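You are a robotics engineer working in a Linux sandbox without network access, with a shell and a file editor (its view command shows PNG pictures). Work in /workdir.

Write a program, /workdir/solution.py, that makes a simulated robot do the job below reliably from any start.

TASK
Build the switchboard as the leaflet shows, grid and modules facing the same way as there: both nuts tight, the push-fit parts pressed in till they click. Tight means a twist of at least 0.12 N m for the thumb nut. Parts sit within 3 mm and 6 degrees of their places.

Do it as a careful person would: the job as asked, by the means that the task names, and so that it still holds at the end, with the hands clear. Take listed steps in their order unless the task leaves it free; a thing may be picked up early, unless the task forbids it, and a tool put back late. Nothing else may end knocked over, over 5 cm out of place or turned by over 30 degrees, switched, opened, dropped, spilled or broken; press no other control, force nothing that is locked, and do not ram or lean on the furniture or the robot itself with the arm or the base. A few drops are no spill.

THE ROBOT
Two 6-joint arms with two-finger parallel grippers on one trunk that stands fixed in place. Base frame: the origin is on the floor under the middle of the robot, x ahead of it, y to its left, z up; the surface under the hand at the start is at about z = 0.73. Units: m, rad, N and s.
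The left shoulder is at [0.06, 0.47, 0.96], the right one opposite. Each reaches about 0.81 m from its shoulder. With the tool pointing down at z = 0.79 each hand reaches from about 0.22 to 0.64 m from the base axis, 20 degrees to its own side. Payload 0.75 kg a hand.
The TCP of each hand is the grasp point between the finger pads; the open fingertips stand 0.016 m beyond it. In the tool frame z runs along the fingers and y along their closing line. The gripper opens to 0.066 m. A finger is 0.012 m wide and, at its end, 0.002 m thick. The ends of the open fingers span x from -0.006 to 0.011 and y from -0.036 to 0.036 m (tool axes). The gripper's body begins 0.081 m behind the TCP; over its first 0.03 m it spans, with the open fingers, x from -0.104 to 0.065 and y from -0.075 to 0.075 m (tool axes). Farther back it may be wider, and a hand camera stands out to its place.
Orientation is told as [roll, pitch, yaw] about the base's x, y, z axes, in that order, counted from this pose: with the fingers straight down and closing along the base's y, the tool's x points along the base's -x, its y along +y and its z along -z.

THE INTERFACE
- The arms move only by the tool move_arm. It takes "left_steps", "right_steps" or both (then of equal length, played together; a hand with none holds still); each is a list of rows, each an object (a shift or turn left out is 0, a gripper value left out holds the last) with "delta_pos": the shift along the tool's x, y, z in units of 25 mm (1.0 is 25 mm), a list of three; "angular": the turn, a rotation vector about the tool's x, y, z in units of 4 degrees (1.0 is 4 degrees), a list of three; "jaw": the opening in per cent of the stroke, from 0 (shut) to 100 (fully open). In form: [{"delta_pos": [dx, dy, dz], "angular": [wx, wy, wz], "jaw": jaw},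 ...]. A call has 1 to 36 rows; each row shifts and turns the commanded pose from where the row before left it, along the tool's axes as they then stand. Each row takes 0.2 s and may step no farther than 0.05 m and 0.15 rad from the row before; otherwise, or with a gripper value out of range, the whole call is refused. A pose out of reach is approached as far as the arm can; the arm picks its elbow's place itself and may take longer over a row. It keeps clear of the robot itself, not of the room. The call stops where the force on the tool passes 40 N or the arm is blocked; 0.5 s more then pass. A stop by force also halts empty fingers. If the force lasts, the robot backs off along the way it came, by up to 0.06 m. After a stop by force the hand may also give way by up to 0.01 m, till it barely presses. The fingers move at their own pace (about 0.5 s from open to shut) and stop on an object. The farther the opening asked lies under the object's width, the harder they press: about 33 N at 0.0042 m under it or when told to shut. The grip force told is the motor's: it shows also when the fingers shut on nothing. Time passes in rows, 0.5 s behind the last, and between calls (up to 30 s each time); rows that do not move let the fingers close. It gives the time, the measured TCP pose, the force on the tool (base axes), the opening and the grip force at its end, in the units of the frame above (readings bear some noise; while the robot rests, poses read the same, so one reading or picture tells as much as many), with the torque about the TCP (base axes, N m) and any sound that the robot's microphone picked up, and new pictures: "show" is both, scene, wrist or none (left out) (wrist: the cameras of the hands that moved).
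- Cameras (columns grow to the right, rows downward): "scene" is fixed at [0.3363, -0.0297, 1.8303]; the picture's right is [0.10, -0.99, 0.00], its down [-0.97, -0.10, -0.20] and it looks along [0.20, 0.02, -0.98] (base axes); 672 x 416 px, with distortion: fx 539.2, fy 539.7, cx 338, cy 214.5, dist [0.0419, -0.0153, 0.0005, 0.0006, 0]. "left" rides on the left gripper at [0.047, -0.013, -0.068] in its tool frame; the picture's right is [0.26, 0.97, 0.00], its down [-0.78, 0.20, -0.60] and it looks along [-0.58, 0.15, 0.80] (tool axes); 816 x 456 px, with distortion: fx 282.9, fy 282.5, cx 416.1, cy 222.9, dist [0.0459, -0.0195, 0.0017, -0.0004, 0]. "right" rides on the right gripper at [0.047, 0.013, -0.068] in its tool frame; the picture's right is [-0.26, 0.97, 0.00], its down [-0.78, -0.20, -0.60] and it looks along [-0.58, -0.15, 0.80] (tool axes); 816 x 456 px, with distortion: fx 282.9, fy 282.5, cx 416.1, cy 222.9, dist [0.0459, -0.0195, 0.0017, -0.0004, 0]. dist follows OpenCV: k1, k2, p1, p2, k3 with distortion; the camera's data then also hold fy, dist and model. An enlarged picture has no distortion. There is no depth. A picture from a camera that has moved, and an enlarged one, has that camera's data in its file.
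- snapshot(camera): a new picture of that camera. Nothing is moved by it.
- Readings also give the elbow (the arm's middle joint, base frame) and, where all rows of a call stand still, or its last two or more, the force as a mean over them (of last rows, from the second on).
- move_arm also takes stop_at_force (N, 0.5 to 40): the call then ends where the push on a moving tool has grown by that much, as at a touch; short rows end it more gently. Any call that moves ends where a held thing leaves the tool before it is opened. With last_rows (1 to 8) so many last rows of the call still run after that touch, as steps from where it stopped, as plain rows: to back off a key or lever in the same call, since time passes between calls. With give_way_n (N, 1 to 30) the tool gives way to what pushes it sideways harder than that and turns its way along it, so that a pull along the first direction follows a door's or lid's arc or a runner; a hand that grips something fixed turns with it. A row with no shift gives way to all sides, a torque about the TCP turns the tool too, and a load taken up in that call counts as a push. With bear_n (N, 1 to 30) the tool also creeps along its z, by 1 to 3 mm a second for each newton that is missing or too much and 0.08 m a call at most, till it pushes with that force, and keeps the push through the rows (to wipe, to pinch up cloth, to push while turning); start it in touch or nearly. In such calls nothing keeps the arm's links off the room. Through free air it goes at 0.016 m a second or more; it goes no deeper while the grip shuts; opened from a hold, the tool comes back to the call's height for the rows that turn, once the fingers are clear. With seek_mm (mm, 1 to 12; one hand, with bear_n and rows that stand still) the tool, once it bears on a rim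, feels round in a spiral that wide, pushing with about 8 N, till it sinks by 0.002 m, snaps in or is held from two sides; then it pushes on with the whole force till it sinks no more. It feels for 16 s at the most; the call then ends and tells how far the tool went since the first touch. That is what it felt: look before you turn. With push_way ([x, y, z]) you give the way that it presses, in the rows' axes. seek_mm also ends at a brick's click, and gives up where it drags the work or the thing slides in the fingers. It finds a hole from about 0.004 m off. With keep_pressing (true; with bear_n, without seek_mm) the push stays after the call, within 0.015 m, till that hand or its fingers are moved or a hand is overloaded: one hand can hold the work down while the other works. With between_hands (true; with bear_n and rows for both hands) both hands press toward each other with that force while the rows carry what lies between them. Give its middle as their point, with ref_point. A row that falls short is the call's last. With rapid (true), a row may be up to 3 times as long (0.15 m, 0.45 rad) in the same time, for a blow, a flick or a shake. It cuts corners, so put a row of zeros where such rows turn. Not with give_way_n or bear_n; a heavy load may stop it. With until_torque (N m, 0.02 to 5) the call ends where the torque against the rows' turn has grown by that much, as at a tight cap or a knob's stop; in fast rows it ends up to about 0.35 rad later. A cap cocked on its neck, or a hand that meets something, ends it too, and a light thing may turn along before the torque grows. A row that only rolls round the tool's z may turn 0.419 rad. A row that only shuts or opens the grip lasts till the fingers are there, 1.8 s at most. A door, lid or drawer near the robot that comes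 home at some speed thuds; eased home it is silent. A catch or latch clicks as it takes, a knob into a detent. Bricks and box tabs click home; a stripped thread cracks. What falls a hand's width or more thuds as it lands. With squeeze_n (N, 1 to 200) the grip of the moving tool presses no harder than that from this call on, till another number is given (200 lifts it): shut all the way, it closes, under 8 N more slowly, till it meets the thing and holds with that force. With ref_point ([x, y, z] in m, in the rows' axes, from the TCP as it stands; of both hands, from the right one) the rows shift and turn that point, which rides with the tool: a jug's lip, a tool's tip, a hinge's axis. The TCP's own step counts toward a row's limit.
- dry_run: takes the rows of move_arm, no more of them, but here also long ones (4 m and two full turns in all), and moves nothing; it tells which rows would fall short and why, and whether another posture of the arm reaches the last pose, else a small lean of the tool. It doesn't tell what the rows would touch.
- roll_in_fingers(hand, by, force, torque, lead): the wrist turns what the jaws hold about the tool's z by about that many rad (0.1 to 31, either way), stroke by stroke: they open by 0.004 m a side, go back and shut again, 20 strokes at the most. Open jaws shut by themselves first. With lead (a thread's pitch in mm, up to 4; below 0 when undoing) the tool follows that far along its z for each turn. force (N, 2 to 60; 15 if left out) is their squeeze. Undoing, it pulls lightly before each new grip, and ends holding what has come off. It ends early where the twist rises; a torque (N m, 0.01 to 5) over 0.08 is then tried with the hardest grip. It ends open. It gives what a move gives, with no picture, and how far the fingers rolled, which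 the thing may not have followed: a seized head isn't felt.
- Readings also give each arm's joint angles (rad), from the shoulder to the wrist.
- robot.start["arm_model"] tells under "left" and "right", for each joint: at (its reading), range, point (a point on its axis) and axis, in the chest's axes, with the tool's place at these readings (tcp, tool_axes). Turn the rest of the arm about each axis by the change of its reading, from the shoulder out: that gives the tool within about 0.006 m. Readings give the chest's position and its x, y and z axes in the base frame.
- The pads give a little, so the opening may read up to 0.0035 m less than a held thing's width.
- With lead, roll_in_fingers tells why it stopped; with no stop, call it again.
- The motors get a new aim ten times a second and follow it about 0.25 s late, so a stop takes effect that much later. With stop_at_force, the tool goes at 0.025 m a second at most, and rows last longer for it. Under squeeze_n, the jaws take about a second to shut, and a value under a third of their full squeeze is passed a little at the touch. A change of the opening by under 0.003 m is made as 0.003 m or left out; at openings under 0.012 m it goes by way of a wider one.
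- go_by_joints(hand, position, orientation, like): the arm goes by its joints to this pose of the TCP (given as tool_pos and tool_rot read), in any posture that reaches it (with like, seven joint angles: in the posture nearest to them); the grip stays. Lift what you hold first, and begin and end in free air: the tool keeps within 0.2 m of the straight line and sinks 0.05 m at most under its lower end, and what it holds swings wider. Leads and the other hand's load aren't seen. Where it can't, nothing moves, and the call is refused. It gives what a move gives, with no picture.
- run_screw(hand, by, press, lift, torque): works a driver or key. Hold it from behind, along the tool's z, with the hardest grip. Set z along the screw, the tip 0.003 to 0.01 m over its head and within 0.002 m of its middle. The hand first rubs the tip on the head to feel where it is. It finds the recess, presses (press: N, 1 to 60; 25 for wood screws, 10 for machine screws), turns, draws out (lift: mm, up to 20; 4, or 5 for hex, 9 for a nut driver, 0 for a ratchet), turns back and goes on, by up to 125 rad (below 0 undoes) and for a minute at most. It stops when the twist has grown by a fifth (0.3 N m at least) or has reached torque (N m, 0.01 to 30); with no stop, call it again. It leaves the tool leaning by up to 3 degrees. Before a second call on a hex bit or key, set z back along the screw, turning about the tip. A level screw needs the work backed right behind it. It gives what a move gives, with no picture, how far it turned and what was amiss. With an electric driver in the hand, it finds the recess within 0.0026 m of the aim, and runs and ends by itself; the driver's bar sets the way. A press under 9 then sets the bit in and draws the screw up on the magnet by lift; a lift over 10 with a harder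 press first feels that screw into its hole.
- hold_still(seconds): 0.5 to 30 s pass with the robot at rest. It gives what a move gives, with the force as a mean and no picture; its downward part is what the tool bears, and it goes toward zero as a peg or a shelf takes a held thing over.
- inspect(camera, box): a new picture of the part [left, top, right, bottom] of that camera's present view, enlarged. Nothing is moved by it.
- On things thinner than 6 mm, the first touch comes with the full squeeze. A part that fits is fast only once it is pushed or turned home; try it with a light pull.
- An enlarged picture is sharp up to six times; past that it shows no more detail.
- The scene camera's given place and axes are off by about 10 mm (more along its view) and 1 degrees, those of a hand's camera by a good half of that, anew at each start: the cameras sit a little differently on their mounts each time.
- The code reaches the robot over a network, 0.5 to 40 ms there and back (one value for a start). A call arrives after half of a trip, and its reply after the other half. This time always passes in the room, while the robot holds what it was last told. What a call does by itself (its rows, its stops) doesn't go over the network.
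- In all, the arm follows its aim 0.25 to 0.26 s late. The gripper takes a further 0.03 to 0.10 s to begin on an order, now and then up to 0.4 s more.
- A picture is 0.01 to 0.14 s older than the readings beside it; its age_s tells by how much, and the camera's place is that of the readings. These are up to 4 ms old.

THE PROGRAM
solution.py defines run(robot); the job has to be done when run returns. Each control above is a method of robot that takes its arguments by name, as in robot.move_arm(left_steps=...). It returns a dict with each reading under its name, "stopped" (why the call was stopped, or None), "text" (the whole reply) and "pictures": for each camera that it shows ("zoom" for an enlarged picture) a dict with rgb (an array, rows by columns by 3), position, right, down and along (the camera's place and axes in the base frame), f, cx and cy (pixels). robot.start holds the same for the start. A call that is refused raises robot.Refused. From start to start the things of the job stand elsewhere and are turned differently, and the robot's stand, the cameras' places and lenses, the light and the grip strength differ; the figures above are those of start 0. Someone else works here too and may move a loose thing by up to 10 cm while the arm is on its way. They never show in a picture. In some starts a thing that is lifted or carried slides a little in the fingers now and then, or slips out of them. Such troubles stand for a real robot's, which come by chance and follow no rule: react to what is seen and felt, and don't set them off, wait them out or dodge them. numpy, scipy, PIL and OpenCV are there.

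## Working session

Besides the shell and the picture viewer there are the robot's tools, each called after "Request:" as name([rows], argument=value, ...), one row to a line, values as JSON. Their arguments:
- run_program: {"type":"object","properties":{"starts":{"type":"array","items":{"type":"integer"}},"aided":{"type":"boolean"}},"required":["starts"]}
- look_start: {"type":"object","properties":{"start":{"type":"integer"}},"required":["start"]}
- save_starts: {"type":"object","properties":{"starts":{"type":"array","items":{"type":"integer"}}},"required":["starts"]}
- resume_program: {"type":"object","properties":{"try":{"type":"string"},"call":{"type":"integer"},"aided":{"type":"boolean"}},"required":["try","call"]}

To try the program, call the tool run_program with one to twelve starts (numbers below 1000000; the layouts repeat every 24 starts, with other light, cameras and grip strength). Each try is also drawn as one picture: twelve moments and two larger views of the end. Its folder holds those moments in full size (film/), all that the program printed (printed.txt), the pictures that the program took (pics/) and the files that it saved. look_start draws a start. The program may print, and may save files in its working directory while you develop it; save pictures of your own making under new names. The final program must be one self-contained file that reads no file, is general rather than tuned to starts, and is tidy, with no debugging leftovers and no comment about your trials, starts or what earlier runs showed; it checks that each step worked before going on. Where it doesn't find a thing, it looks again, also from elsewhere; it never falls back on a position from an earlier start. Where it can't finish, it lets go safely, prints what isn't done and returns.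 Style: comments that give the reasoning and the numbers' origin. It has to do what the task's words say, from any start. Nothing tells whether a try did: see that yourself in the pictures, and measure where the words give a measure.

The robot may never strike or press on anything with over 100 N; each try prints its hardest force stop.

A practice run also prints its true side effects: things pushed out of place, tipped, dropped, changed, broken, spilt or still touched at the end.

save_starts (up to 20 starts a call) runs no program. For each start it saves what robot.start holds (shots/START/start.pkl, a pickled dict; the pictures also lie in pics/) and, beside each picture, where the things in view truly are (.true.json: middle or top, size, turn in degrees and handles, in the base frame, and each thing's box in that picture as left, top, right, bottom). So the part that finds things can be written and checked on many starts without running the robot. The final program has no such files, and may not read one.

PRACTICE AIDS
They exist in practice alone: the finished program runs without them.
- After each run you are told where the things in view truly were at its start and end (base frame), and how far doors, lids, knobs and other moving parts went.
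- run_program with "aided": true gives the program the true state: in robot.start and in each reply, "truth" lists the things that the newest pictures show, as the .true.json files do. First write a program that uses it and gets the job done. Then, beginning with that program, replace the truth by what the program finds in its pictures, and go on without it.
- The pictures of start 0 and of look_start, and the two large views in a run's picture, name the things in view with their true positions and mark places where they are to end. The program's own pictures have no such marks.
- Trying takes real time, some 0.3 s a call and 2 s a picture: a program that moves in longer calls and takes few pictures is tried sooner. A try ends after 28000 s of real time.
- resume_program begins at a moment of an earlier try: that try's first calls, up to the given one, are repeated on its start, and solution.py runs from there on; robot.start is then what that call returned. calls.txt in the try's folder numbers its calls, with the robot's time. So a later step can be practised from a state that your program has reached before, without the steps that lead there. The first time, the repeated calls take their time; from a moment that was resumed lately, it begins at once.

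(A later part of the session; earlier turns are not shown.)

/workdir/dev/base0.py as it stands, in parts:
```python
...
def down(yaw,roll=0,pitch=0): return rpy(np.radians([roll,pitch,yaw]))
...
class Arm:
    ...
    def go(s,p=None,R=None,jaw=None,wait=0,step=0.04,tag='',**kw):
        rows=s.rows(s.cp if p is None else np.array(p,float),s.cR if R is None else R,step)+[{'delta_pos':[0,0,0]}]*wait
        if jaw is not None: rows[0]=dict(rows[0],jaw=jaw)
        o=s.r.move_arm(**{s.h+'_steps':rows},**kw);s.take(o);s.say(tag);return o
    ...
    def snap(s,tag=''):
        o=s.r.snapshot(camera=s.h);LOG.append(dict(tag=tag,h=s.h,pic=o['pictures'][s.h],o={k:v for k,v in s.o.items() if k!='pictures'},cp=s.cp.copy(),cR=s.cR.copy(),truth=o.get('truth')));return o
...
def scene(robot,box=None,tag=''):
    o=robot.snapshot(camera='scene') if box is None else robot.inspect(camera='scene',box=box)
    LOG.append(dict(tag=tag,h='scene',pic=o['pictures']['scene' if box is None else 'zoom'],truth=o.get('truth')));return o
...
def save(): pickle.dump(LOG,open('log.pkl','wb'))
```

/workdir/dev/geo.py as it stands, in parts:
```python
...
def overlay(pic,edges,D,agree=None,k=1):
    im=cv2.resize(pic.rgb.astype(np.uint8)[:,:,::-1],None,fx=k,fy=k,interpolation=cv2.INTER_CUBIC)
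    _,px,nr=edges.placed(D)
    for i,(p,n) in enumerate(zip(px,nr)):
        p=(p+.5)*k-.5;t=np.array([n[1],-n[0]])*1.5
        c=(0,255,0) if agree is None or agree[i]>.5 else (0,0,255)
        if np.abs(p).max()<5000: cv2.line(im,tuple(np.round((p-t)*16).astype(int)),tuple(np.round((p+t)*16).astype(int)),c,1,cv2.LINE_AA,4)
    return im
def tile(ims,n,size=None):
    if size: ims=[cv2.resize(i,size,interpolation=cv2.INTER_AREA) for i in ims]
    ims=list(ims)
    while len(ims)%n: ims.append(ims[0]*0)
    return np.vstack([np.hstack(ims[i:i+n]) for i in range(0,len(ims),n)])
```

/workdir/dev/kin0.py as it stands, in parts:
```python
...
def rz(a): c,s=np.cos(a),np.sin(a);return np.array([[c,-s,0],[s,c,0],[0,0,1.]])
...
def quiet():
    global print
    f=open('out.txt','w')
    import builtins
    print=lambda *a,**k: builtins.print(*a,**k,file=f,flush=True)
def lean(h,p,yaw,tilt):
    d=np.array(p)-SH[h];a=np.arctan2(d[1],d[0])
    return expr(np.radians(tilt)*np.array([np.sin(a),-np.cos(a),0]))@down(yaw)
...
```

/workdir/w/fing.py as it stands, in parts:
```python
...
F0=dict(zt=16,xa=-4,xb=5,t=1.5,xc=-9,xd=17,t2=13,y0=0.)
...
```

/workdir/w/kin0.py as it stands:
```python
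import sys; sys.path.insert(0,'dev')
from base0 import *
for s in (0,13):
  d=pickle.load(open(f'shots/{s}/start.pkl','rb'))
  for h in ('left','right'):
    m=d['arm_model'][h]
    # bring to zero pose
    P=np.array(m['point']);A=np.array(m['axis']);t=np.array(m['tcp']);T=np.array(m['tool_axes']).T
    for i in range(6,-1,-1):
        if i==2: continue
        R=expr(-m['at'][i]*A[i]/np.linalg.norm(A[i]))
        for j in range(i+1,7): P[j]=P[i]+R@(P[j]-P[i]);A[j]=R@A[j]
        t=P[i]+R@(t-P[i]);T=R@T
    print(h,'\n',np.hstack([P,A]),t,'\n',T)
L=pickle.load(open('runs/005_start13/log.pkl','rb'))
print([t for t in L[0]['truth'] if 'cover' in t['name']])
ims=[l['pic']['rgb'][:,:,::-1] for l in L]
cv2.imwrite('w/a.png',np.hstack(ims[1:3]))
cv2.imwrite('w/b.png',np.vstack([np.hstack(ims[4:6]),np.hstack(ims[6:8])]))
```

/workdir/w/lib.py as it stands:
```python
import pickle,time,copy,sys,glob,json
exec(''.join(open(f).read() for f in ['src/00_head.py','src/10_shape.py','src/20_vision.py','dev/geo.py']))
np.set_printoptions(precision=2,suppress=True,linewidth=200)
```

```bash
cd /workdir && cat solution.py | tail -60; cat w/fing.py; cat w/geo1.py; cat w/geo2.py; python -c "
import pickle
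P=pickle.load(open('w/P.pkl','rb'))
for k,v in P.items(): print(k,{a:round(float(b),2) for a,b in v.items()})"
```

```text
def save(): pickle.dump(LOG,open('log.pkl','wb'))
SG={'left':-1.,'right':1.}
SH={'left':np.array([.06,.47,.96]),'right':np.array([.06,-.47,.96])}
def rz(a): c,s=np.cos(a),np.sin(a);return np.array([[c,-s,0],[s,c,0],[0,0,1.]])
def ry(a): c,s=np.cos(a),np.sin(a);return np.array([[c,0,s],[0,1.,0],[-s,0,c]])
def rx(a): c,s=np.cos(a),np.sin(a);return np.array([[1.,0,0],[0,c,-s],[0,s,c]])
def fk(h,q,jac=False):
    g=SG[h];R1=rz(g*q[0]);R2=R1@ry(q[1]);e=SH[h]+R2@[.05955,0,.3];R3=R2@ry(q[2]);w=e+R3@[0,0,.3]
    R4=R3@rz(g*q[3]);R5=R4@ry(q[4]);R6=R5@rz(g*q[5]);p=w+R6[:,2]*.1997
    if not jac: return p,R6
    ax=np.array([[0,0,g],R1[:,1],R1[:,1],g*R3[:,2],R4[:,1],g*R5[:,2]]);o=np.array([SH[h],SH[h],e,w,w,w])
    return p,R6,np.vstack([np.cross(ax,p-o).T,ax.T])
def ik(h,p,R):
    g=SG[h];w=p-R[:,2]*.1997-SH[h];a=np.arctan2(w[1],w[0]);r=np.hypot(w[0],w[1]);d=np.linalg.norm(w)
    L1=np.hypot(.05955,.3);b=np.arctan2(.05955,.3);c=(d*d-L1*L1-.09)/(2*L1*.3)
    if abs(c)>1: return None
    e=np.arccos(c);q2=np.arctan2(r,w[2])-np.arctan2(.3*np.sin(e),L1+.3*np.cos(e))-b;q3=e+b
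    M=(rz(a)@ry(q2+q3)).T@R
    return np.array([g*a,q2,q3,g*np.arctan2(M[1,2],M[0,2]),np.arccos(M[2,2]),g*np.arctan2(M[2,1],-M[2,0])])
def q6(q): return np.array(q)[[0,1,3,4,5,6]]
import sys
def quiet():
    global print
    f=open('out.txt','w')
    import builtins
    print=lambda *a,**k: builtins.print(*a,**k,file=f,flush=True)
def lean(h,p,yaw,tilt):
    d=np.array(p)-SH[h];a=np.arctan2(d[1],d[0])
    return expr(np.radians(tilt)*np.array([np.sin(a),-np.cos(a),0]))@down(yaw)
def jrows(A,qs):
    out=[]
    for q in qs: out+=A.rows(*fk(A.h,q))
    return out
def run(robot):
    quiet()
    L=Arm(robot,'left');R=Arm(robot,'right')
    rng=np.random.default_rng(int(robot.start['left_tool_pos'][0]*1e4))
    R.go([.35,-.5,.92],down(0));L.go([.35,.5,.92],down(0))
    o=scene(robot)
    for A in (L,R):
        A.go([.35,-SG[A.h]*.5,.85],down(0))
        for j in (100,68,36,18,0):
            A.go(jaw=j,wait=2);A.snap('jaw')
        A.go([.35,-SG[A.h]*.45,.92],jaw=100)
        n=0
        while n<24:
            p=np.array([rng.uniform(.3,.62),-SG[A.h]*rng.uniform(-.03,.33),rng.uniform(.81,.9)])
            Rm=lean(A.h,p,SG[A.h]*rng.uniform(-20,120) if n<18 else SG[A.h]*rng.uniform(-100,-20),rng.uniform(-5,25))
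            q=ik(A.h,p,Rm)
            if q is None or q[2]<.55 or q[1]>1.15 or abs(q[5])>2.9 or (p[0]<.4 and n>=18): continue
            n+=1
            if n%2:
                A.go(p+[0,0,.04],Rm)
                A.go(p,Rm,wait=1);A.snap('down')
            else:
                A.go(p,Rm,wait=1);A.snap('direct')
        A.go([.35,-SG[A.h]*.5,.92],down(0))
    L.go([.3,.07,.86],down(0),jaw=60);R.go([.3,-.12,.9],down(90,pitch=-45),wait=2);R.snap('side');L.snap('own')
    L.go([.3,.07,.86],down(-90),wait=2);R.go();R.snap('side')
    save()
exec(open('w/lib.py').read())
R0=np.diag([-1.,1,-1])
def toolT(o,h): return pose(o[h+'_tool_pos'],Rotation.from_euler('xyz',o[h+'_tool_rot']).as_matrix()@R0)
F0=dict(zt=16,xa=-4,xb=5,t=1.5,xc=-9,xd=17,t2=13,y0=0.)
def fingers(gap,p):
    class A: pass
    a=A();a.__dict__.update(p);s=[]
    for g in (-1,1):
        Y=lambda v:g*(gap*500+a.y0+v)
        tip=[(a.xa,Y(0),a.zt),(a.xb,Y(0),a.zt),(a.xb,Y(a.t),a.zt),(a.xa,Y(a.t),a.zt)]
        root=[(a.xc,Y(0),-30),(a.xd,Y(0),-30),(a.xd,Y(a.t2),-30),(a.xc,Y(a.t2),-30)]
        s.append(Solid(tip+root,(40,42,48),list(zip(tip,root))[:3]+[(tip[0],tip[1])]))
    return Shape(s,1.5)
if __name__=='__main__':
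  V=[]
  for run in ('009_start0','009_start8','005_start13'):
    for l in pickle.load(open(f'runs/{run}/log.pkl','rb')):
        if l['tag'] in('jaw','low','j60','j20') and l['o'][l['h']+'_finger_gap']>.02: V.append(dict(c=(int(run.split('start')[1]),l['h']),pic=Picture(l['pic']),T=toolT(l['o'],l['h']),gap=l['o'][l['h']+'_finger_gap']))
  for s in range(24):
    d=pickle.load(open(f'shots/{s}/start.pkl','rb'))
    for h in ('left','right'): V.append(dict(c=(s,h),pic=Picture(d['pictures'][h]),T=toolT(d,h),gap=d[h+'_finger_gap']))
  for h in ('left','right'):
    M=np.array([inv(v['T'])@v['pic'].T for v in V if v['c'][1]==h]);print(h,M.mean(0)[:3,3]*1e3,M.std(0)[:3,3]*1e3,np.degrees(turn_of(M.mean(0))))
  P=dict(F0);X={}
  def init():
    for v in V:
        if v['gap']<.06 or v['c'] in X: continue
        s=fingers(v['gap'],P);best=None
        e=Edges(v['pic'],[(s,v['T'])],contrast=.4)
        for d in itertools.product((-.006,0,.006),repeat=3):
            f=Fit([e],v["pic"].eye,[.005]*3+[.005]*3,.0012,pose(d))
            if best is None or f.score>best.score: best=f
        X[v['c']]=inv(v['T'])@best.D@v['T']
  for rep in range(2):
    X.clear();init()
    keys=list(P);cs=list(X);N=len(keys)+6*len(cs)
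    for reach in ((20,14,10,7,5,4) if rep==0 else (7,5,4,3,3)):
        H=np.zeros((N,N));g=np.zeros(N);cache={}
        for v in V:
            k=round(v['gap'],4)
            if k not in cache: cache[k]=fingers(k,P),[fingers(k,dict(P,**{a:P[a]+1e-4})) for a in keys]
            s,ds=cache[k];T=v['T']@X[v['c']];e=Edges(v['pic'],[(s,T)],contrast=.4)
            pts,nr,off,clear=e.measure(np.eye(4),reach);Jp=e.slopes(pts,nr,v['pic'].eye)
            R=v['T'][:3,:3]
            J=np.hstack([(((d.points-s.points)[e.index]@T[:3,:3].T)*Jp[:,:3]).sum(1,keepdims=True)/1e-4 if len(d.points)==len(s.points) else Jp[:,:1]*0 for d in ds]+[Jp[:,:3]@R,Jp[:,3:]@R])
            i=len(keys)+6*cs.index(v['c']);cols=list(range(len(keys)))+list(range(i,i+6))
            w=clear/(1+(off/(reach/3))**2)**2/.5**2/6
            H[np.ix_(cols,cols)]+=J.T@(J*w[:,None]);g[cols]+=J.T@(w*off);v['e']=e;v['agree']=clear*(abs(off)<1)
        for c in cs:
            i=len(keys)+6*cs.index(c);r=range(i,i+6);sg=np.array([.003]*3+[.006]*3);H[r,r]+=1/sg**2;g[r]-=twist_of(X[c],np.array([.047,0,-.068]))/sg**2
        for i,a in enumerate(keys): H[i,i]+=.04
        x=np.linalg.solve(H,g)
        for i,a in enumerate(keys): P[a]+=x[i]
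        for j,c in enumerate(cs): X[c]=twist_pose(x[len(keys)+6*j:][:6],np.array([.047,.013*(1 if c[1]=='right' else -1),-.068]))@X[c]
    print(' '.join('%s=%.2f'%kv for kv in P.items()))
  print(np.round([v['agree'].mean() for v in V],2))
  A=np.array([twist_of(X[c],np.array([.047,0,-.068])) for c in cs])*[1e3,1e3,1e3,57,57,57];print(A[:8],A.mean(0),A.std(0))
  print(np.sqrt(np.diag(np.linalg.inv(H)))[len(keys):][:6]*[1e3,1e3,1e3,57,57,57])
  cv2.imwrite('w/a.png',tile([overlay(v['pic'],v['e'],np.eye(4),v['agree']) for v in V[6:10]],2,(734,410)))
  pickle.dump((P,X),open('w/F.pkl','wb'))
import pickle,time
exec(''.join(open(f).read() for f in ['src/00_head.py','src/10_shape.py','src/20_vision.py','dev/geo.py']))
np.set_printoptions(precision=2,suppress=True,linewidth=200)
def short(n):
    for k in ('case','grid','cover','knob','nut','outlet','regulator','switch m','pilot','fuse'):
        if k in n: return k.split()[0]
    return n.split()[0]+' bar'
V=[]
for run in ('006_start13','006_start16','006_start19','005_start13'):
    L=pickle.load(open(f'runs/{run}/log.pkl','rb'))
    for l in L[1:]:
        if l['h']!='scene': continue
        t=[t for t in L[0]['truth'] if t['name']==l['tag']]
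        t=t[0] if t else dict(centre=[.69,-.27],yaw=-90)
        V.append((short(l['tag']),Picture(l['pic']),pose([*t['centre'][:2],TABLE],rz(t['yaw']*DEG)),False))
L=pickle.load(open('runs/007_start13/log.pkl','rb'))
Z=[l for l in L if l['tag']!='full']
for i,n,x,y,a in [(0,'pilot',.547,-.253,-102),(2,'cover',.685,-.278,-91),(3,'cover',.685,-.278,-91),(4,'regulator',.559,-.174,-85),(5,'nut',.463,-.086,0),(6,'black bar',.508,-.064,-89),(8,'case',.624,0,-100),(9,'outlet',.396,.173,-80),(11,'switch',.467,.262,-108),(12,'switch',.607,.226,-105),(13,'grid',.722,.231,-89)]:
    V.append((n,Picture(Z[i]['pic']),pose([x,y,TABLE],rz(a*DEG)),True))
ims=[];out=[]
for n,pic,T,hand in V:
    sh=make(n,P0[n.split()[-1]]);t0=time.time()
    about=apply(T,sh.middle)
    e=Edges(pic,[(sh,T)])
    best=None
    for sc,D in slide(e,about,.012 if hand else .05 if n=='cover' else .03,np.radians(np.arange(-20,21,2) if n=='cover' and not hand else [-4,-2,0,2,4]),3):
        T1=D@T
        for r in (.006 if sh.radius>.05 else .003,.0015):
            e=Edges(pic,[(sh,T1)]);f=Fit([e],apply(T1,sh.middle),[.02,.02,.01,.05,.05,.1] if hand else [.02,.02,.01,.015,.015,.1],r)
            # move the camera instead of the part
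            T1=f.D@T1
        if best is None or f.score>best[0].score: best=(f,e,T1,sc)
    f,e,T1,sc=best
    print(n,hand,len(e),'%.2f %.2f'%(sc,f.score),twist_of(T1@inv(T),about)*[1e3,1e3,1e3,57,57,57],'%.2fs'%(time.time()-t0))
    if hand: ims.append(overlay(pic,e,f.D,f.agree))
    pic.blurs={};out.append((n,pic.__dict__,T,T1,hand,f.score))
cv2.imwrite('w/a.png',tile(ims,3,(653,365)))
pickle.dump(out,open('w/views.pkl','wb'))
import pickle,time,copy,sys
exec(''.join(open(f).read() for f in ['src/00_head.py','src/10_shape.py','src/20_vision.py','dev/geo.py']))
np.set_printoptions(precision=2,suppress=True,linewidth=200)
V=[]
for n,d,T,T1,hand,sc in pickle.load(open('w/views.pkl','rb')):
    pic=Picture.__new__(Picture);pic.__dict__=d
    V.append(dict(n=n,k=n.split()[-1],pic=pic,T=T,T1=T1,hand=hand,cam=None if hand else tuple(pic.eye.round(3))))
P=copy.deepcopy(P0)
P['cover'].update(W=197,D=146,ww=146)
cams={}
for c in set(v['cam'] for v in V if v['cam']):
    vs=[v for v in V if v['cam']==c and v['k']!='cover']
    from scipy.optimize import least_squares
    about=np.array([.55,0,.75])
    def res(x):
        D=twist_pose(x,about)
        return np.concatenate([(v['pic'].project(apply(D@v['T'],[0,0,.015]))-v['pic'].project(apply(v['T1'],[0,0,.015]))) for v in vs]+[x/.02])
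    x=least_squares(res,np.zeros(6),loss='soft_l1').x;cams[c]=twist_pose(x,about);print(x*[1e3,1e3,1e3,57,57,57])
    for v in V:
        if v['cam']==c and v['k']=='cover':
            Tt=inv(cams[c])@v['T1'];eye=apply(inv(cams[c]),v['pic'].eye);top=apply(Tt,[0,0,.022]);top=eye+(top-eye)*(.752-eye[2])/(top-eye)[2]
            v['T']=pose([*top[:2],TABLE],rz(yaw_of(Tt)))
for v in V: v['T0']=v['T'].copy()
known={'case':'W D sh','grid':'W D rh','bar':'W D h','nut':'d H','knob':'d H','outlet':'W D H','regulator':'W D sh','switch':'W D','pilot':'W D mz','fuse':'W D mz','cover':'H'}
idx={};N=0
for k in P:
    for a in P[k]:
        key=(k,a)
        if k in('regulator','switch','pilot','fuse') and a in('H','z','D','bd'): idx[key]=idx['outlet',a]
        elif k in('pilot','fuse') and a in ('W','bw'): idx[key]=idx['switch',a]
        elif k=='regulator' and a in ('W','bw'): idx[key]=idx['outlet',a]
        else: idx[key]=N;N+=1
for c in cams: idx[c]=N;N+=6
for i,v in enumerate(V): idx[i]=N;N+=6
for it,reach in enumerate([7,7,5,5,4,3,3,10,7,5,4,3,3,3]):
    H=np.eye(N)*1e-6;g=np.zeros(N);sc=[]
    sh={};dsh={}
    for n in set(v['n'] for v in V):
        k=n.split()[-1];sh[n]=make(n,P[k]);dsh[n]={a:make(n,dict(P[k],**{a:P[k][a]+1e-4})) for a in P[k]}
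    for i,v in enumerate(V):
        pic=v['pic'];s=sh[v['n']]
        if v['hand'] and it<7: H[idx[i]:idx[i]+6,idx[i]:idx[i]+6]+=np.eye(6);continue
        if v['hand'] and it==7:
            best=None
            starts=[v['T1']]+[twist_pose(np.r_[.004,-.006,-.008,.04,.015,-.06]+np.random.randn(6)*[.003,.003,.002,.01,.01,.02],v['T'][:3,3])@v['T'] for _ in range(8 if s.radius>.05 else 0)]
            for T1 in starts:
                for r in (.008 if s.radius>.05 else .002,.003,.001):
                    f=Fit([Edges(pic,[(s,T1)])],apply(T1,s.middle),[.02,.02,.01,.05,.05,.1],r);T1=f.D@T1
                if best is None or f.score>best[0]: best=(f.score,T1)
            v['T1']=best[1]
        T=v['T1'] if v['hand'] else cams[v['cam']]@v['T']
        e=Edges(pic,[(s,T)]);pts,nr,off,clear=e.measure(np.eye(4),reach)
        Jp=e.slopes(pts,nr,T[:3,3]);cols=list(range(idx[i],idx[i]+6));J=[Jp]
        if not v['hand']: J.append(e.slopes(pts,nr,about));cols+=range(idx[v['cam']],idx[v['cam']]+6)
        eye=apply(inv(T),pic.eye);p0=s.edges(eye)[0]
        for a,s2 in dsh[v['n']].items():
            p1=s2.edges(eye)[0]
            if len(p1)!=len(p0): continue
            J.append((((p1-p0)[e.index]@T[:3,:3].T)*Jp[:,:3]).sum(1,keepdims=True)/1e-4);cols.append(idx[v['k'],a])
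        J=np.hstack(J);w=e.weight*clear/(1+(off/(reach/3))**2)/.5**2/4
        H[np.ix_(cols,cols)]+=J.T@(J*w[:,None]);g[cols]+=J.T@(w*off)
        sg=np.array([.02,.02,.02,.1,.1,.1] if v['hand'] else [.01,.01,1e-5,1e-4,1e-4,.05] if v['k']=='cover' else [4e-4,4e-4,1e-5,1e-4,1e-4,.006])
        r=range(idx[i],idx[i]+6);H[r,r]+=1/sg**2
        if not v['hand']: g[r]-=twist_of(v['T']@inv(v['T0']),v['T0'][:3,3])/sg**2
        v['agree']=clear*(abs(off)<1.2);v['e']=e
    for k in P:
        for a in P[k]:
            s_=.25 if a in known[k].split() else 3
            H[idx[k,a],idx[k,a]]+=1/s_**2;g[idx[k,a]]-=(P[k][a]-P0[k][a])/s_**2
    x=np.linalg.solve(H,g)
    for k in P:
        for a in P[k]: P[k][a]+=x[idx[k,a]]
    for c in cams: cams[c]=twist_pose(x[idx[c]:idx[c]+6],about)@cams[c]
    for i,v in enumerate(V):
        key='T1' if v['hand'] else 'T';v[key]=twist_pose(x[idx[i]:idx[i]+6],v[key][:3,3])@v[key]
for k in P: print(k,' '.join('%s=%.2f'%kv for kv in P[k].items()))
print([(v['k'],round(float(v['agree'].mean()),2)) for v in V])
pickle.dump(P,open('w/P.pkl','wb'))
cv2.imwrite('w/a.png',tile([overlay(v['pic'],v['e'],np.eye(4),v['agree']) for v in V if v['hand'] and v['k'] in('case','cover','grid')],2,(734,410)))
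case {'W': 203.7, 'D': 151.72, 'H': 36.33, 'iw': 159.98, 'id': 131.5, 'fl': 10.05, 'sx': 85.9, 'sd': 3.99, 'sh': 50.75, 'ky': 27.98, 'ow': 67.02, 'od': 19.01, 'kw': 61.94, 'kd': 14.45, 'kh': 16.52, 'tx': 30.01, 'tw': 12.75, 't0': 66.74, 't1': 75.14}
grid {'W': 194.64, 'D': 141.74, 'H': 3.97, 'ry': 34.96, 'wd': 42.05, 'w1': 20.51, 'w2': 43.04, 'u0': -62.64, 'u1': -36.92, 'u2': -11.16, 'u3': 25.97, 'u4': 62.55, 'l0': -62.7, 'l1': -24.47, 'l2': 24.76, 'l3': 62.44, 'hx': 85.96, 'hd': 6.6, 'rw': 100.48, 'rd': 14.54, 'rh': 13.65, 'tx': 29.96, 'tw': 12.79, 't0': 59.96, 't1': 68.3}
cover {'W': 201.51, 'D': 149.67, 'H': 21.72, 'th': 14.67, 'ww': 150.03, 'wd': 45.55, 'ry': 34.98}
bar {'W': 59.76, 'D': 11.78, 'H': 15.41, 'p': 12.01, 'd': 5.46, 'h': 16.65}
nut {'d': 15.81, 'H': 11.04, 'b': 7.14}
knob {'d': 23.89, 'H': 14.22}
outlet {'W': 44.8, 'D': 44.21, 'H': 29.83, 'z': 12.12, 'bw': 41.57, 'bd': 41.32, 'ay': 11.14, 'ad': 7.45, 'bx': 9.49, 'by': -7.85, 'd': 5.48}
regulator {'W': 44.8, 'D': 44.21, 'H': 29.83, 'z': 12.12, 'bw': 41.57, 'bd': 41.32, 'r': 17.57, 'a': 54.59, 'd0': 1.27, 'd1': 2.89, 'sd': 5.97, 'sh': 37.86}
switch {'W': 22.92, 'D': 44.21, 'H': 29.83, 'z': 12.12, 'bw': 19.61, 'bd': 41.32, 'my': 13.68, 'mw': 8.08, 'md': 3.89, 'mz': 34.33, 'rw': 17.0, 'rd': 36.0}
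pilot {'W': 22.92, 'D': 44.21, 'H': 29.83, 'z': 12.12, 'bw': 19.61, 'bd': 41.32, 'mw': 13.43, 'md': 25.67, 'mz': 32.09}
fuse {'W': 22.92, 'D': 44.21, 'H': 29.83, 'z': 12.12, 'bw': 19.61, 'bd': 41.32, 'mw': 13.65, 'md': 30.02, 'mz': 33.04}
```

View /workdir/start0/pics/000_scene.png

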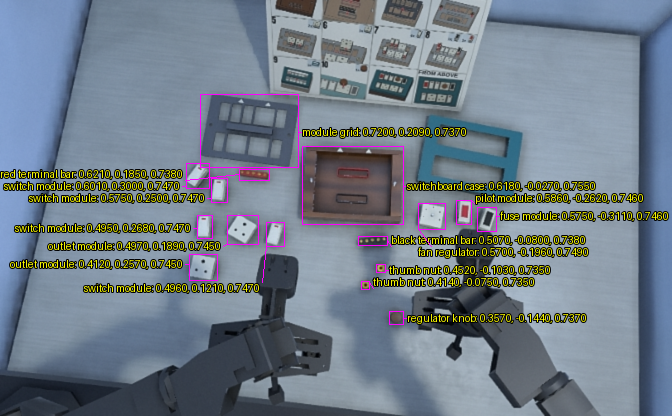

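View /workdir/start0/pics/000_right.png

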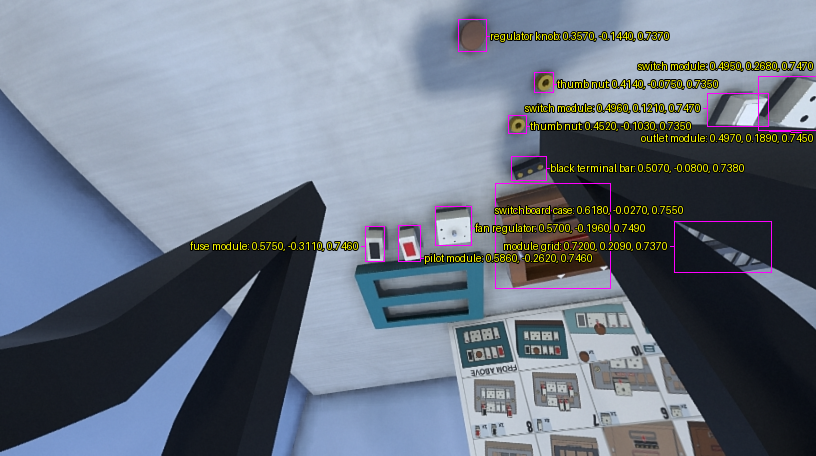

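```bash
cd /workdir && cat dev/base0.py dev/kin0.py > solution.py && cat >> solution.py <<'EOF'
def run(robot):
    quiet()
    L=Arm(robot,'left');R=Arm(robot,'right')
    R.go([.35,-.5,.92],down(0));L.go([.35,.5,.92],down(0))
    o=scene(robot)
    def case():
        t=[t for t in scene(robot)['truth'] if 'case' in t['name']][0];print(t);return t
    t=case()
    Rc=rz(np.radians(t['yaw']));c=np.array([*t['centre'][:2],.73])
    p=c+Rc@[0,-.05,.045]
    Rm=lean('right',p,20,30)
    R.go(p+[0,0,.08],Rm,jaw=0,wait=2,tag='above');R.snap()
    R.go(p,Rm,step=.01,wait=1,tag='in');R.snap()
    for i in range(4):
        p=p+Rc@[0,-.03,0]
        R.go(p,Rm,step=.005,tag='drag');print(R.o['text'][-300:]);case()
    R.go(p+[0.005,0,.1],Rm)
    R.go([.35,-.5,.92],down(0));case()
    save()
EOF
```

```text
(no output)
```

Request:
run_program(starts=[0], aided=true)

```text
start 0: the program ran to its end; ended at 23 s after 19 calls; force stops 0; side effects: none; picture: runs/010_start0/film.png
truly, at the start (base frame, m): switchboard case middle [0.618, -0.027, 0.755], turned -86.0 degrees; module grid middle [0.72, 0.209, 0.737], turned -91.0 degrees; red terminal bar middle [0.621, 0.185, 0.738], turned -91.0 degrees; black terminal bar middle [0.507, -0.08, 0.738], turned -78.0 degrees; thumb nut middle [0.452, -0.103, 0.735], turned -54.0 degrees; thumb nut middle [0.414, -0.075, 0.735], turned -117.0 degrees; pilot module middle [0.586, -0.262, 0.746], turned -91.0 degrees; switch module middle [0.495, 0.268, 0.747], turned -85.0 degrees; switch module middle [0.601, 0.3, 0.747], turned -117.0 degrees; fan regulator middle [0.57, -0.196, 0.749], turned -95.0 degrees; fuse module middle [0.575, -0.311, 0.746], turned -105.0 degrees; switch module middle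 [0.575, 0.25, 0.747], turned -89.0 degrees; outlet module middle [0.412, 0.257, 0.745], turned -94.0 degrees; outlet module middle [0.497, 0.189, 0.745], turned -114.0 degrees; switch module middle [0.496, 0.121, 0.747], turned -99.0 degrees; regulator knob middle [0.357, -0.144, 0.737], turned -107.0 degrees
truly, at the end (base frame, m): switchboard case middle [0.522, -0.036, 0.755], turned -83.0 degrees; module grid middle [0.72, 0.209, 0.737], turned -91.0 degrees; red terminal bar middle [0.621, 0.185, 0.738], turned -91.0 degrees; black terminal bar middle [0.445, -0.086, 0.738], turned -83.0 degrees; thumb nut middle [0.434, -0.104, 0.735], turned -61.0 degrees; thumb nut middle [0.414, -0.075, 0.735], turned -117.0 degrees; pilot module middle [0.586, -0.262, 0.746], turned -91.0 degrees; switch module middle [0.495, 0.268, 0.747], turned -85.0 degrees; switch module middle [0.601, 0.3, 0.747], turned -117.0 degrees; fan regulator middle [0.57, -0.196, 0.749], turned -95.0 degrees; fuse module middle [0.575, -0.311, 0.746], turned -105.0 degrees; switch module middle [0.575, 0.25, 0.747], turned -89.0 degrees; outlet module middle [0.412, 0.257, 0.745], turned -94.0 degrees; outlet module middle [0.497, 0.189, 0.745], turned -114.0 degrees; switch module middle [0.496, 0.121, 0.747], turned -99.0 degrees; regulator knob middle [0.357, -0.144, 0.737], turned -107.0 degrees
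```

```bash
cd /workdir && cut -c1-330 runs/010_start0/out.txt | grep -v "^left_\|^right_\|^chest"
```

```text
 right t 2.2 cmd [ 0.35 -0.5   0.92] err mm [ 0.9  4.1 -0.7] deg [0.52 0.52 0.11] F [ 2.6 -0.8  0.6] gap 0.0661 q [-0.094 -0.093  0.     2.169  0.009  1.075 -0.101] None
 left t 5.1 cmd [0.35 0.5  0.92] err mm [ 0.9 -4.7  1.8] deg [-0.98 -0.51 -0.41] F [1.3 0.4 1.5] gap 0.0661 q [-0.099 -0.106  0.     2.175  0.021  1.068 -0.117] None
{'name': 'switchboard case', 'centre': [0.618, -0.027, 0.755], 'size': [0.204, 0.152, 0.051], 'yaw': -86.0, 'tilt': 0, 'foot_top_z': [0.73, 0.781]}
above right t 8.8 cmd [ 0.5681 -0.0305  0.855 ] err mm [1.1 0.1 1.5] deg [-0.01  0.07 -0.14] F [-5.1 -4.5 -0.2] gap 0.0 q [0.712 0.949 0.    0.812 0.002 0.86  0.363] None
in right t 11.2 cmd [ 0.5681 -0.0305  0.775 ] err mm [ 1.8 -0.   5.7] deg [ 0.22 -0.16 -0.12] F [1.1 1.4 1.1] gap 0.0 q [0.712 1.056 0.    0.864 0.002 0.695 0.363] None
drag right t 13.1 cmd [ 0.5382 -0.0326  0.775 ] err mm [10.1 -6.4 -3.7] deg [-0.02 -0.24 -0.89] F [8.8 4.  3.4] gap 0.0 q [ 0.73   0.981  0.     1.052 -0.031  0.583  0.415] None
rasp_force: 25.8
right joints allow a turn about the tool's z of: [2.618, -3.491]
{'name': 'switchboard case', 'centre': [0.604, -0.029, 0.755], 'size': [0.204, 0.152, 0.051], 'yaw': -83.0, 'tilt': 0, 'foot_top_z': [0.73, 0.781]}
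drag right t 15.1 cmd [ 0.5083 -0.0347  0.775 ] err mm [15.2 -7.5 -0.7] deg [ 0.16 -0.66 -1.14] F [10.6  3.5  2.5] gap 0.0 q [ 0.757  0.899  0.     1.211 -0.075  0.501  0.482] None
_grasp_force: 25.6
right joints allow a turn about the tool's z of: [2.443, -3.491]
{'name': 'switchboard case', 'centre': [0.582, -0.032, 0.755], 'size': [0.204, 0.152, 0.051], 'yaw': -84.0, 'tilt': 0, 'foot_top_z': [0.73, 0.781]}
drag right t 17.0 cmd [ 0.4783 -0.0368  0.775 ] err mm [16.2 -7.4  1.9] deg [ 0.24 -0.94 -1.14] F [10.7  2.2  5.5] gap 0.0 q [ 0.794  0.824  0.     1.358 -0.134  0.429  0.569] None
ht_grasp_force: 26.2
right joints allow a turn about the tool's z of: [2.443, -3.665]
{'name': 'switchboard case', 'centre': [0.555, -0.034, 0.755], 'size': [0.204, 0.152, 0.051], 'yaw': -84.0, 'tilt': 0, 'foot_top_z': [0.73, 0.781]}
drag right t 19.0 cmd [ 0.4484 -0.0389  0.775 ] err mm [17.4 -6.6  4.1] deg [ 0.51 -1.15 -1.15] F [11.1  1.6  5.1] gap 0.0 q [ 0.834  0.759  0.     1.482 -0.216  0.368  0.684] None
t_grasp_force: 24.9
right joints allow a turn about the tool's z of: [2.269, -3.665]
{'name': 'switchboard case', 'centre': [0.527, -0.036, 0.755], 'size': [0.204, 0.152, 0.051], 'yaw': -83.0, 'tilt': 0, 'foot_top_z': [0.73, 0.781]}
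 right t 20.1 cmd [ 0.4534 -0.0389  0.875 ] err mm [ -4.3  -6.  -23.6] deg [-1.71  1.22 -0.05] F [ 0.4 -0.2 -1.7] gap 0.0 q [ 0.855  0.609  0.     1.461 -0.131  0.592  0.593] None
 right t 23.0 cmd [ 0.35 -0.5   0.92] err mm [ 0.3  1.5 -7.5] deg [ 0.97  0.69 -0.01] F [ 1.1 -0.1 -1.2] gap 0.0 q [-0.108 -0.079  0.     2.18   0.017  1.058 -0.119] None
{'name': 'switchboard case', 'centre': [0.522, -0.036, 0.755], 'size': [0.204, 0.152, 0.051], 'yaw': -83.0, 'tilt': 0, 'foot_top_z': [0.73, 0.781]}
```

View /workdir/runs/010_start0/film.png

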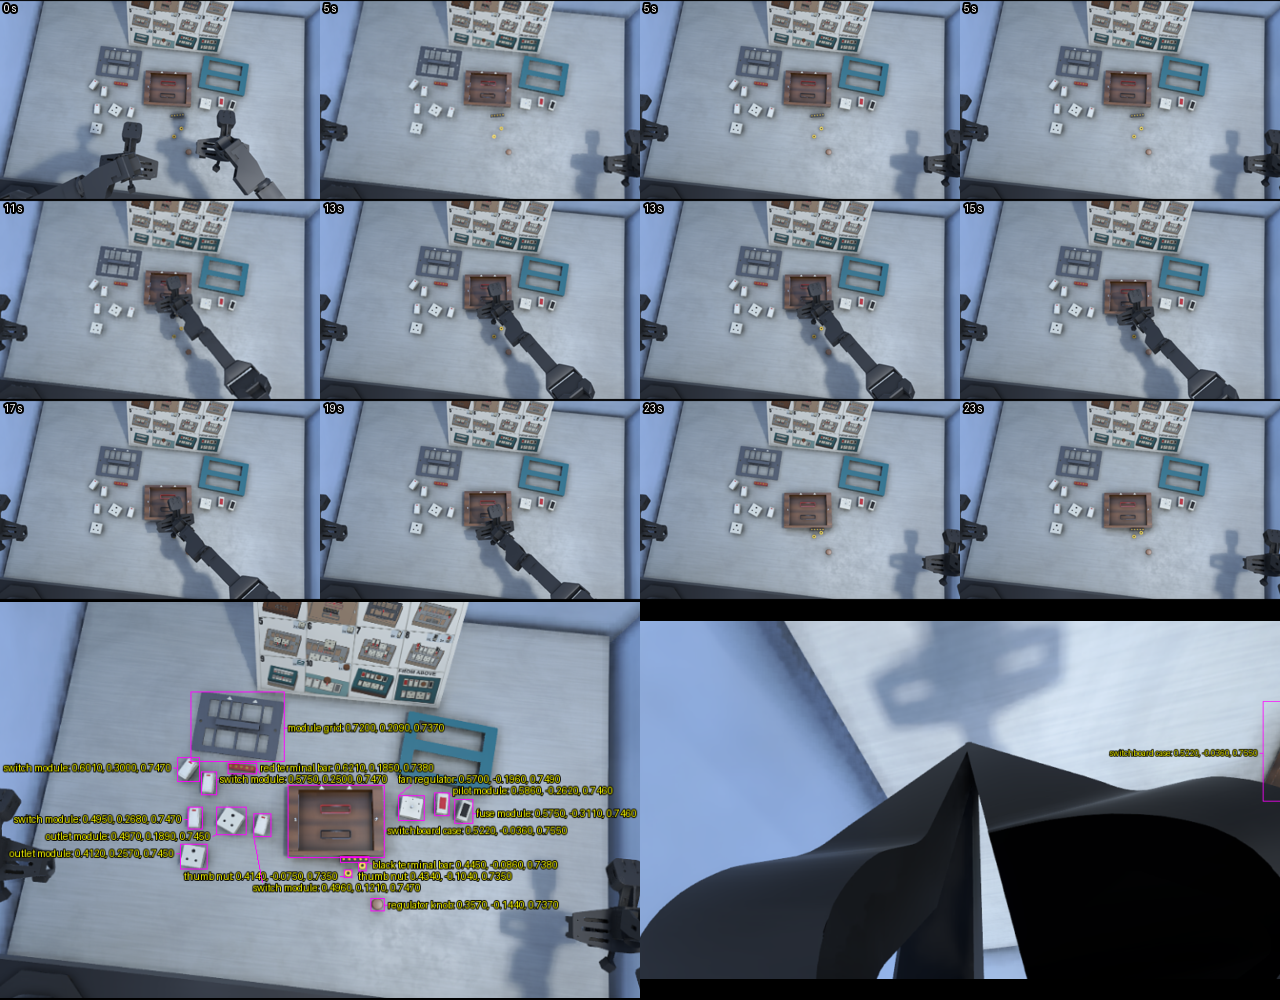

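```bash
cd /workdir && sed -i 's/F0=dict(zt=16,xa=-4,xb=5,t=1.5,xc=-9,xd=17,t2=13,y0=0.)/F0=dict(zt=16,xa=-4.5,xb=6,t=2,xc=-12,xd=18,t2=17,y0=0.,y1=1.)/; s/root=\[(a.xc,Y(0),-30),(a.xd,Y(0),-30)/root=[(a.xc,Y(a.y1),-30),(a.xd,Y(a.y1),-30)/' w/fing.py && python - <<'EOF'
s=open('w/fing.py').read()
s=s.replace("for i,a in enumerate(keys): H[i,i]+=.04","for i,a in enumerate(keys):\n            w_=1/dict(zt=.3,t=.3,y0=.3).get(a,5)**2;H[i,i]+=w_;g[i]-=w_*(P[a]-F0[a])")
s=s.replace("cv2.imwrite('w/a.png',tile([overlay(v['pic'],v['e'],np.eye(4),v['agree']) for v in V[6:10]],2,(734,410)))","cv2.imwrite('w/a.png',tile([overlay(v['pic'],v['e'],np.eye(4),v['agree'],2)[160:800,260:1400] for v in V[6:10]],2,(734,410)))")
open('w/fing.py','w').write(s)
EOF
time python w/fing.py
```

```text
left [ 47.78 -12.53 -68.  ] [0.84 0.27 0.74] [-31.18 -23.98  72.42]
right [ 47.45  12.94 -67.48] [0.15 0.14 0.17] [-25.7  -33.37 100.79]
zt=16.06 xa=-1.19 xb=8.80 t=1.80 xc=-17.25 xd=18.16 t2=21.39 y0=0.11 y1=4.30
zt=16.12 xa=-1.15 xb=8.77 t=1.97 xc=-17.34 xd=18.19 t2=21.48 y0=0.05 y1=4.37
[0.69 0.94 1.   0.99 0.99 0.99 0.79 0.99 0.99 0.99 0.99 0.99 0.85 0.95 0.96 0.86 0.95 0.94 0.97 0.97 0.96 0.94 0.93 0.88 0.95 0.97 0.94 0.99 0.29 0.96 0.82 0.53 0.93 0.96 0.93 0.93 0.94 0.98 0.94
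 0.97 0.68 0.99 0.98 0.94 0.95 0.96 0.98 0.93 0.96 0.92 0.98 0.95 0.94 0.97 0.99 0.94 0.96 0.91 0.95 0.98 0.97 0.97]
[[-3.29 -1.2  -2.49  0.32  0.42 -0.07]
 [ 6.4   5.86 -7.6   0.26  0.43  0.35]
 [ 1.67  7.2  -2.41 -0.37  0.45  0.05]
 [ 0.6   3.24  4.83  0.04  0.34 -0.67]
 [-0.75  3.09  3.2  -0.38  0.07 -0.18]
 [ 2.62 -1.13  3.28 -0.15  0.73  0.13]
 [ 6.12 -2.01 -5.93 -0.07  0.46  0.16]
 [ 0.08  0.59  0.39 -0.04 -0.53 -0.36]] [ 0.01  0.19  0.26  0.05  0.   -0.08] [4.32 3.81 5.04 0.26 0.34 0.29]
[0.44 0.2  0.31 0.1  0.1  0.08]
real	0m25.663s
user	0m24.634s
sys	0m1.283s
```

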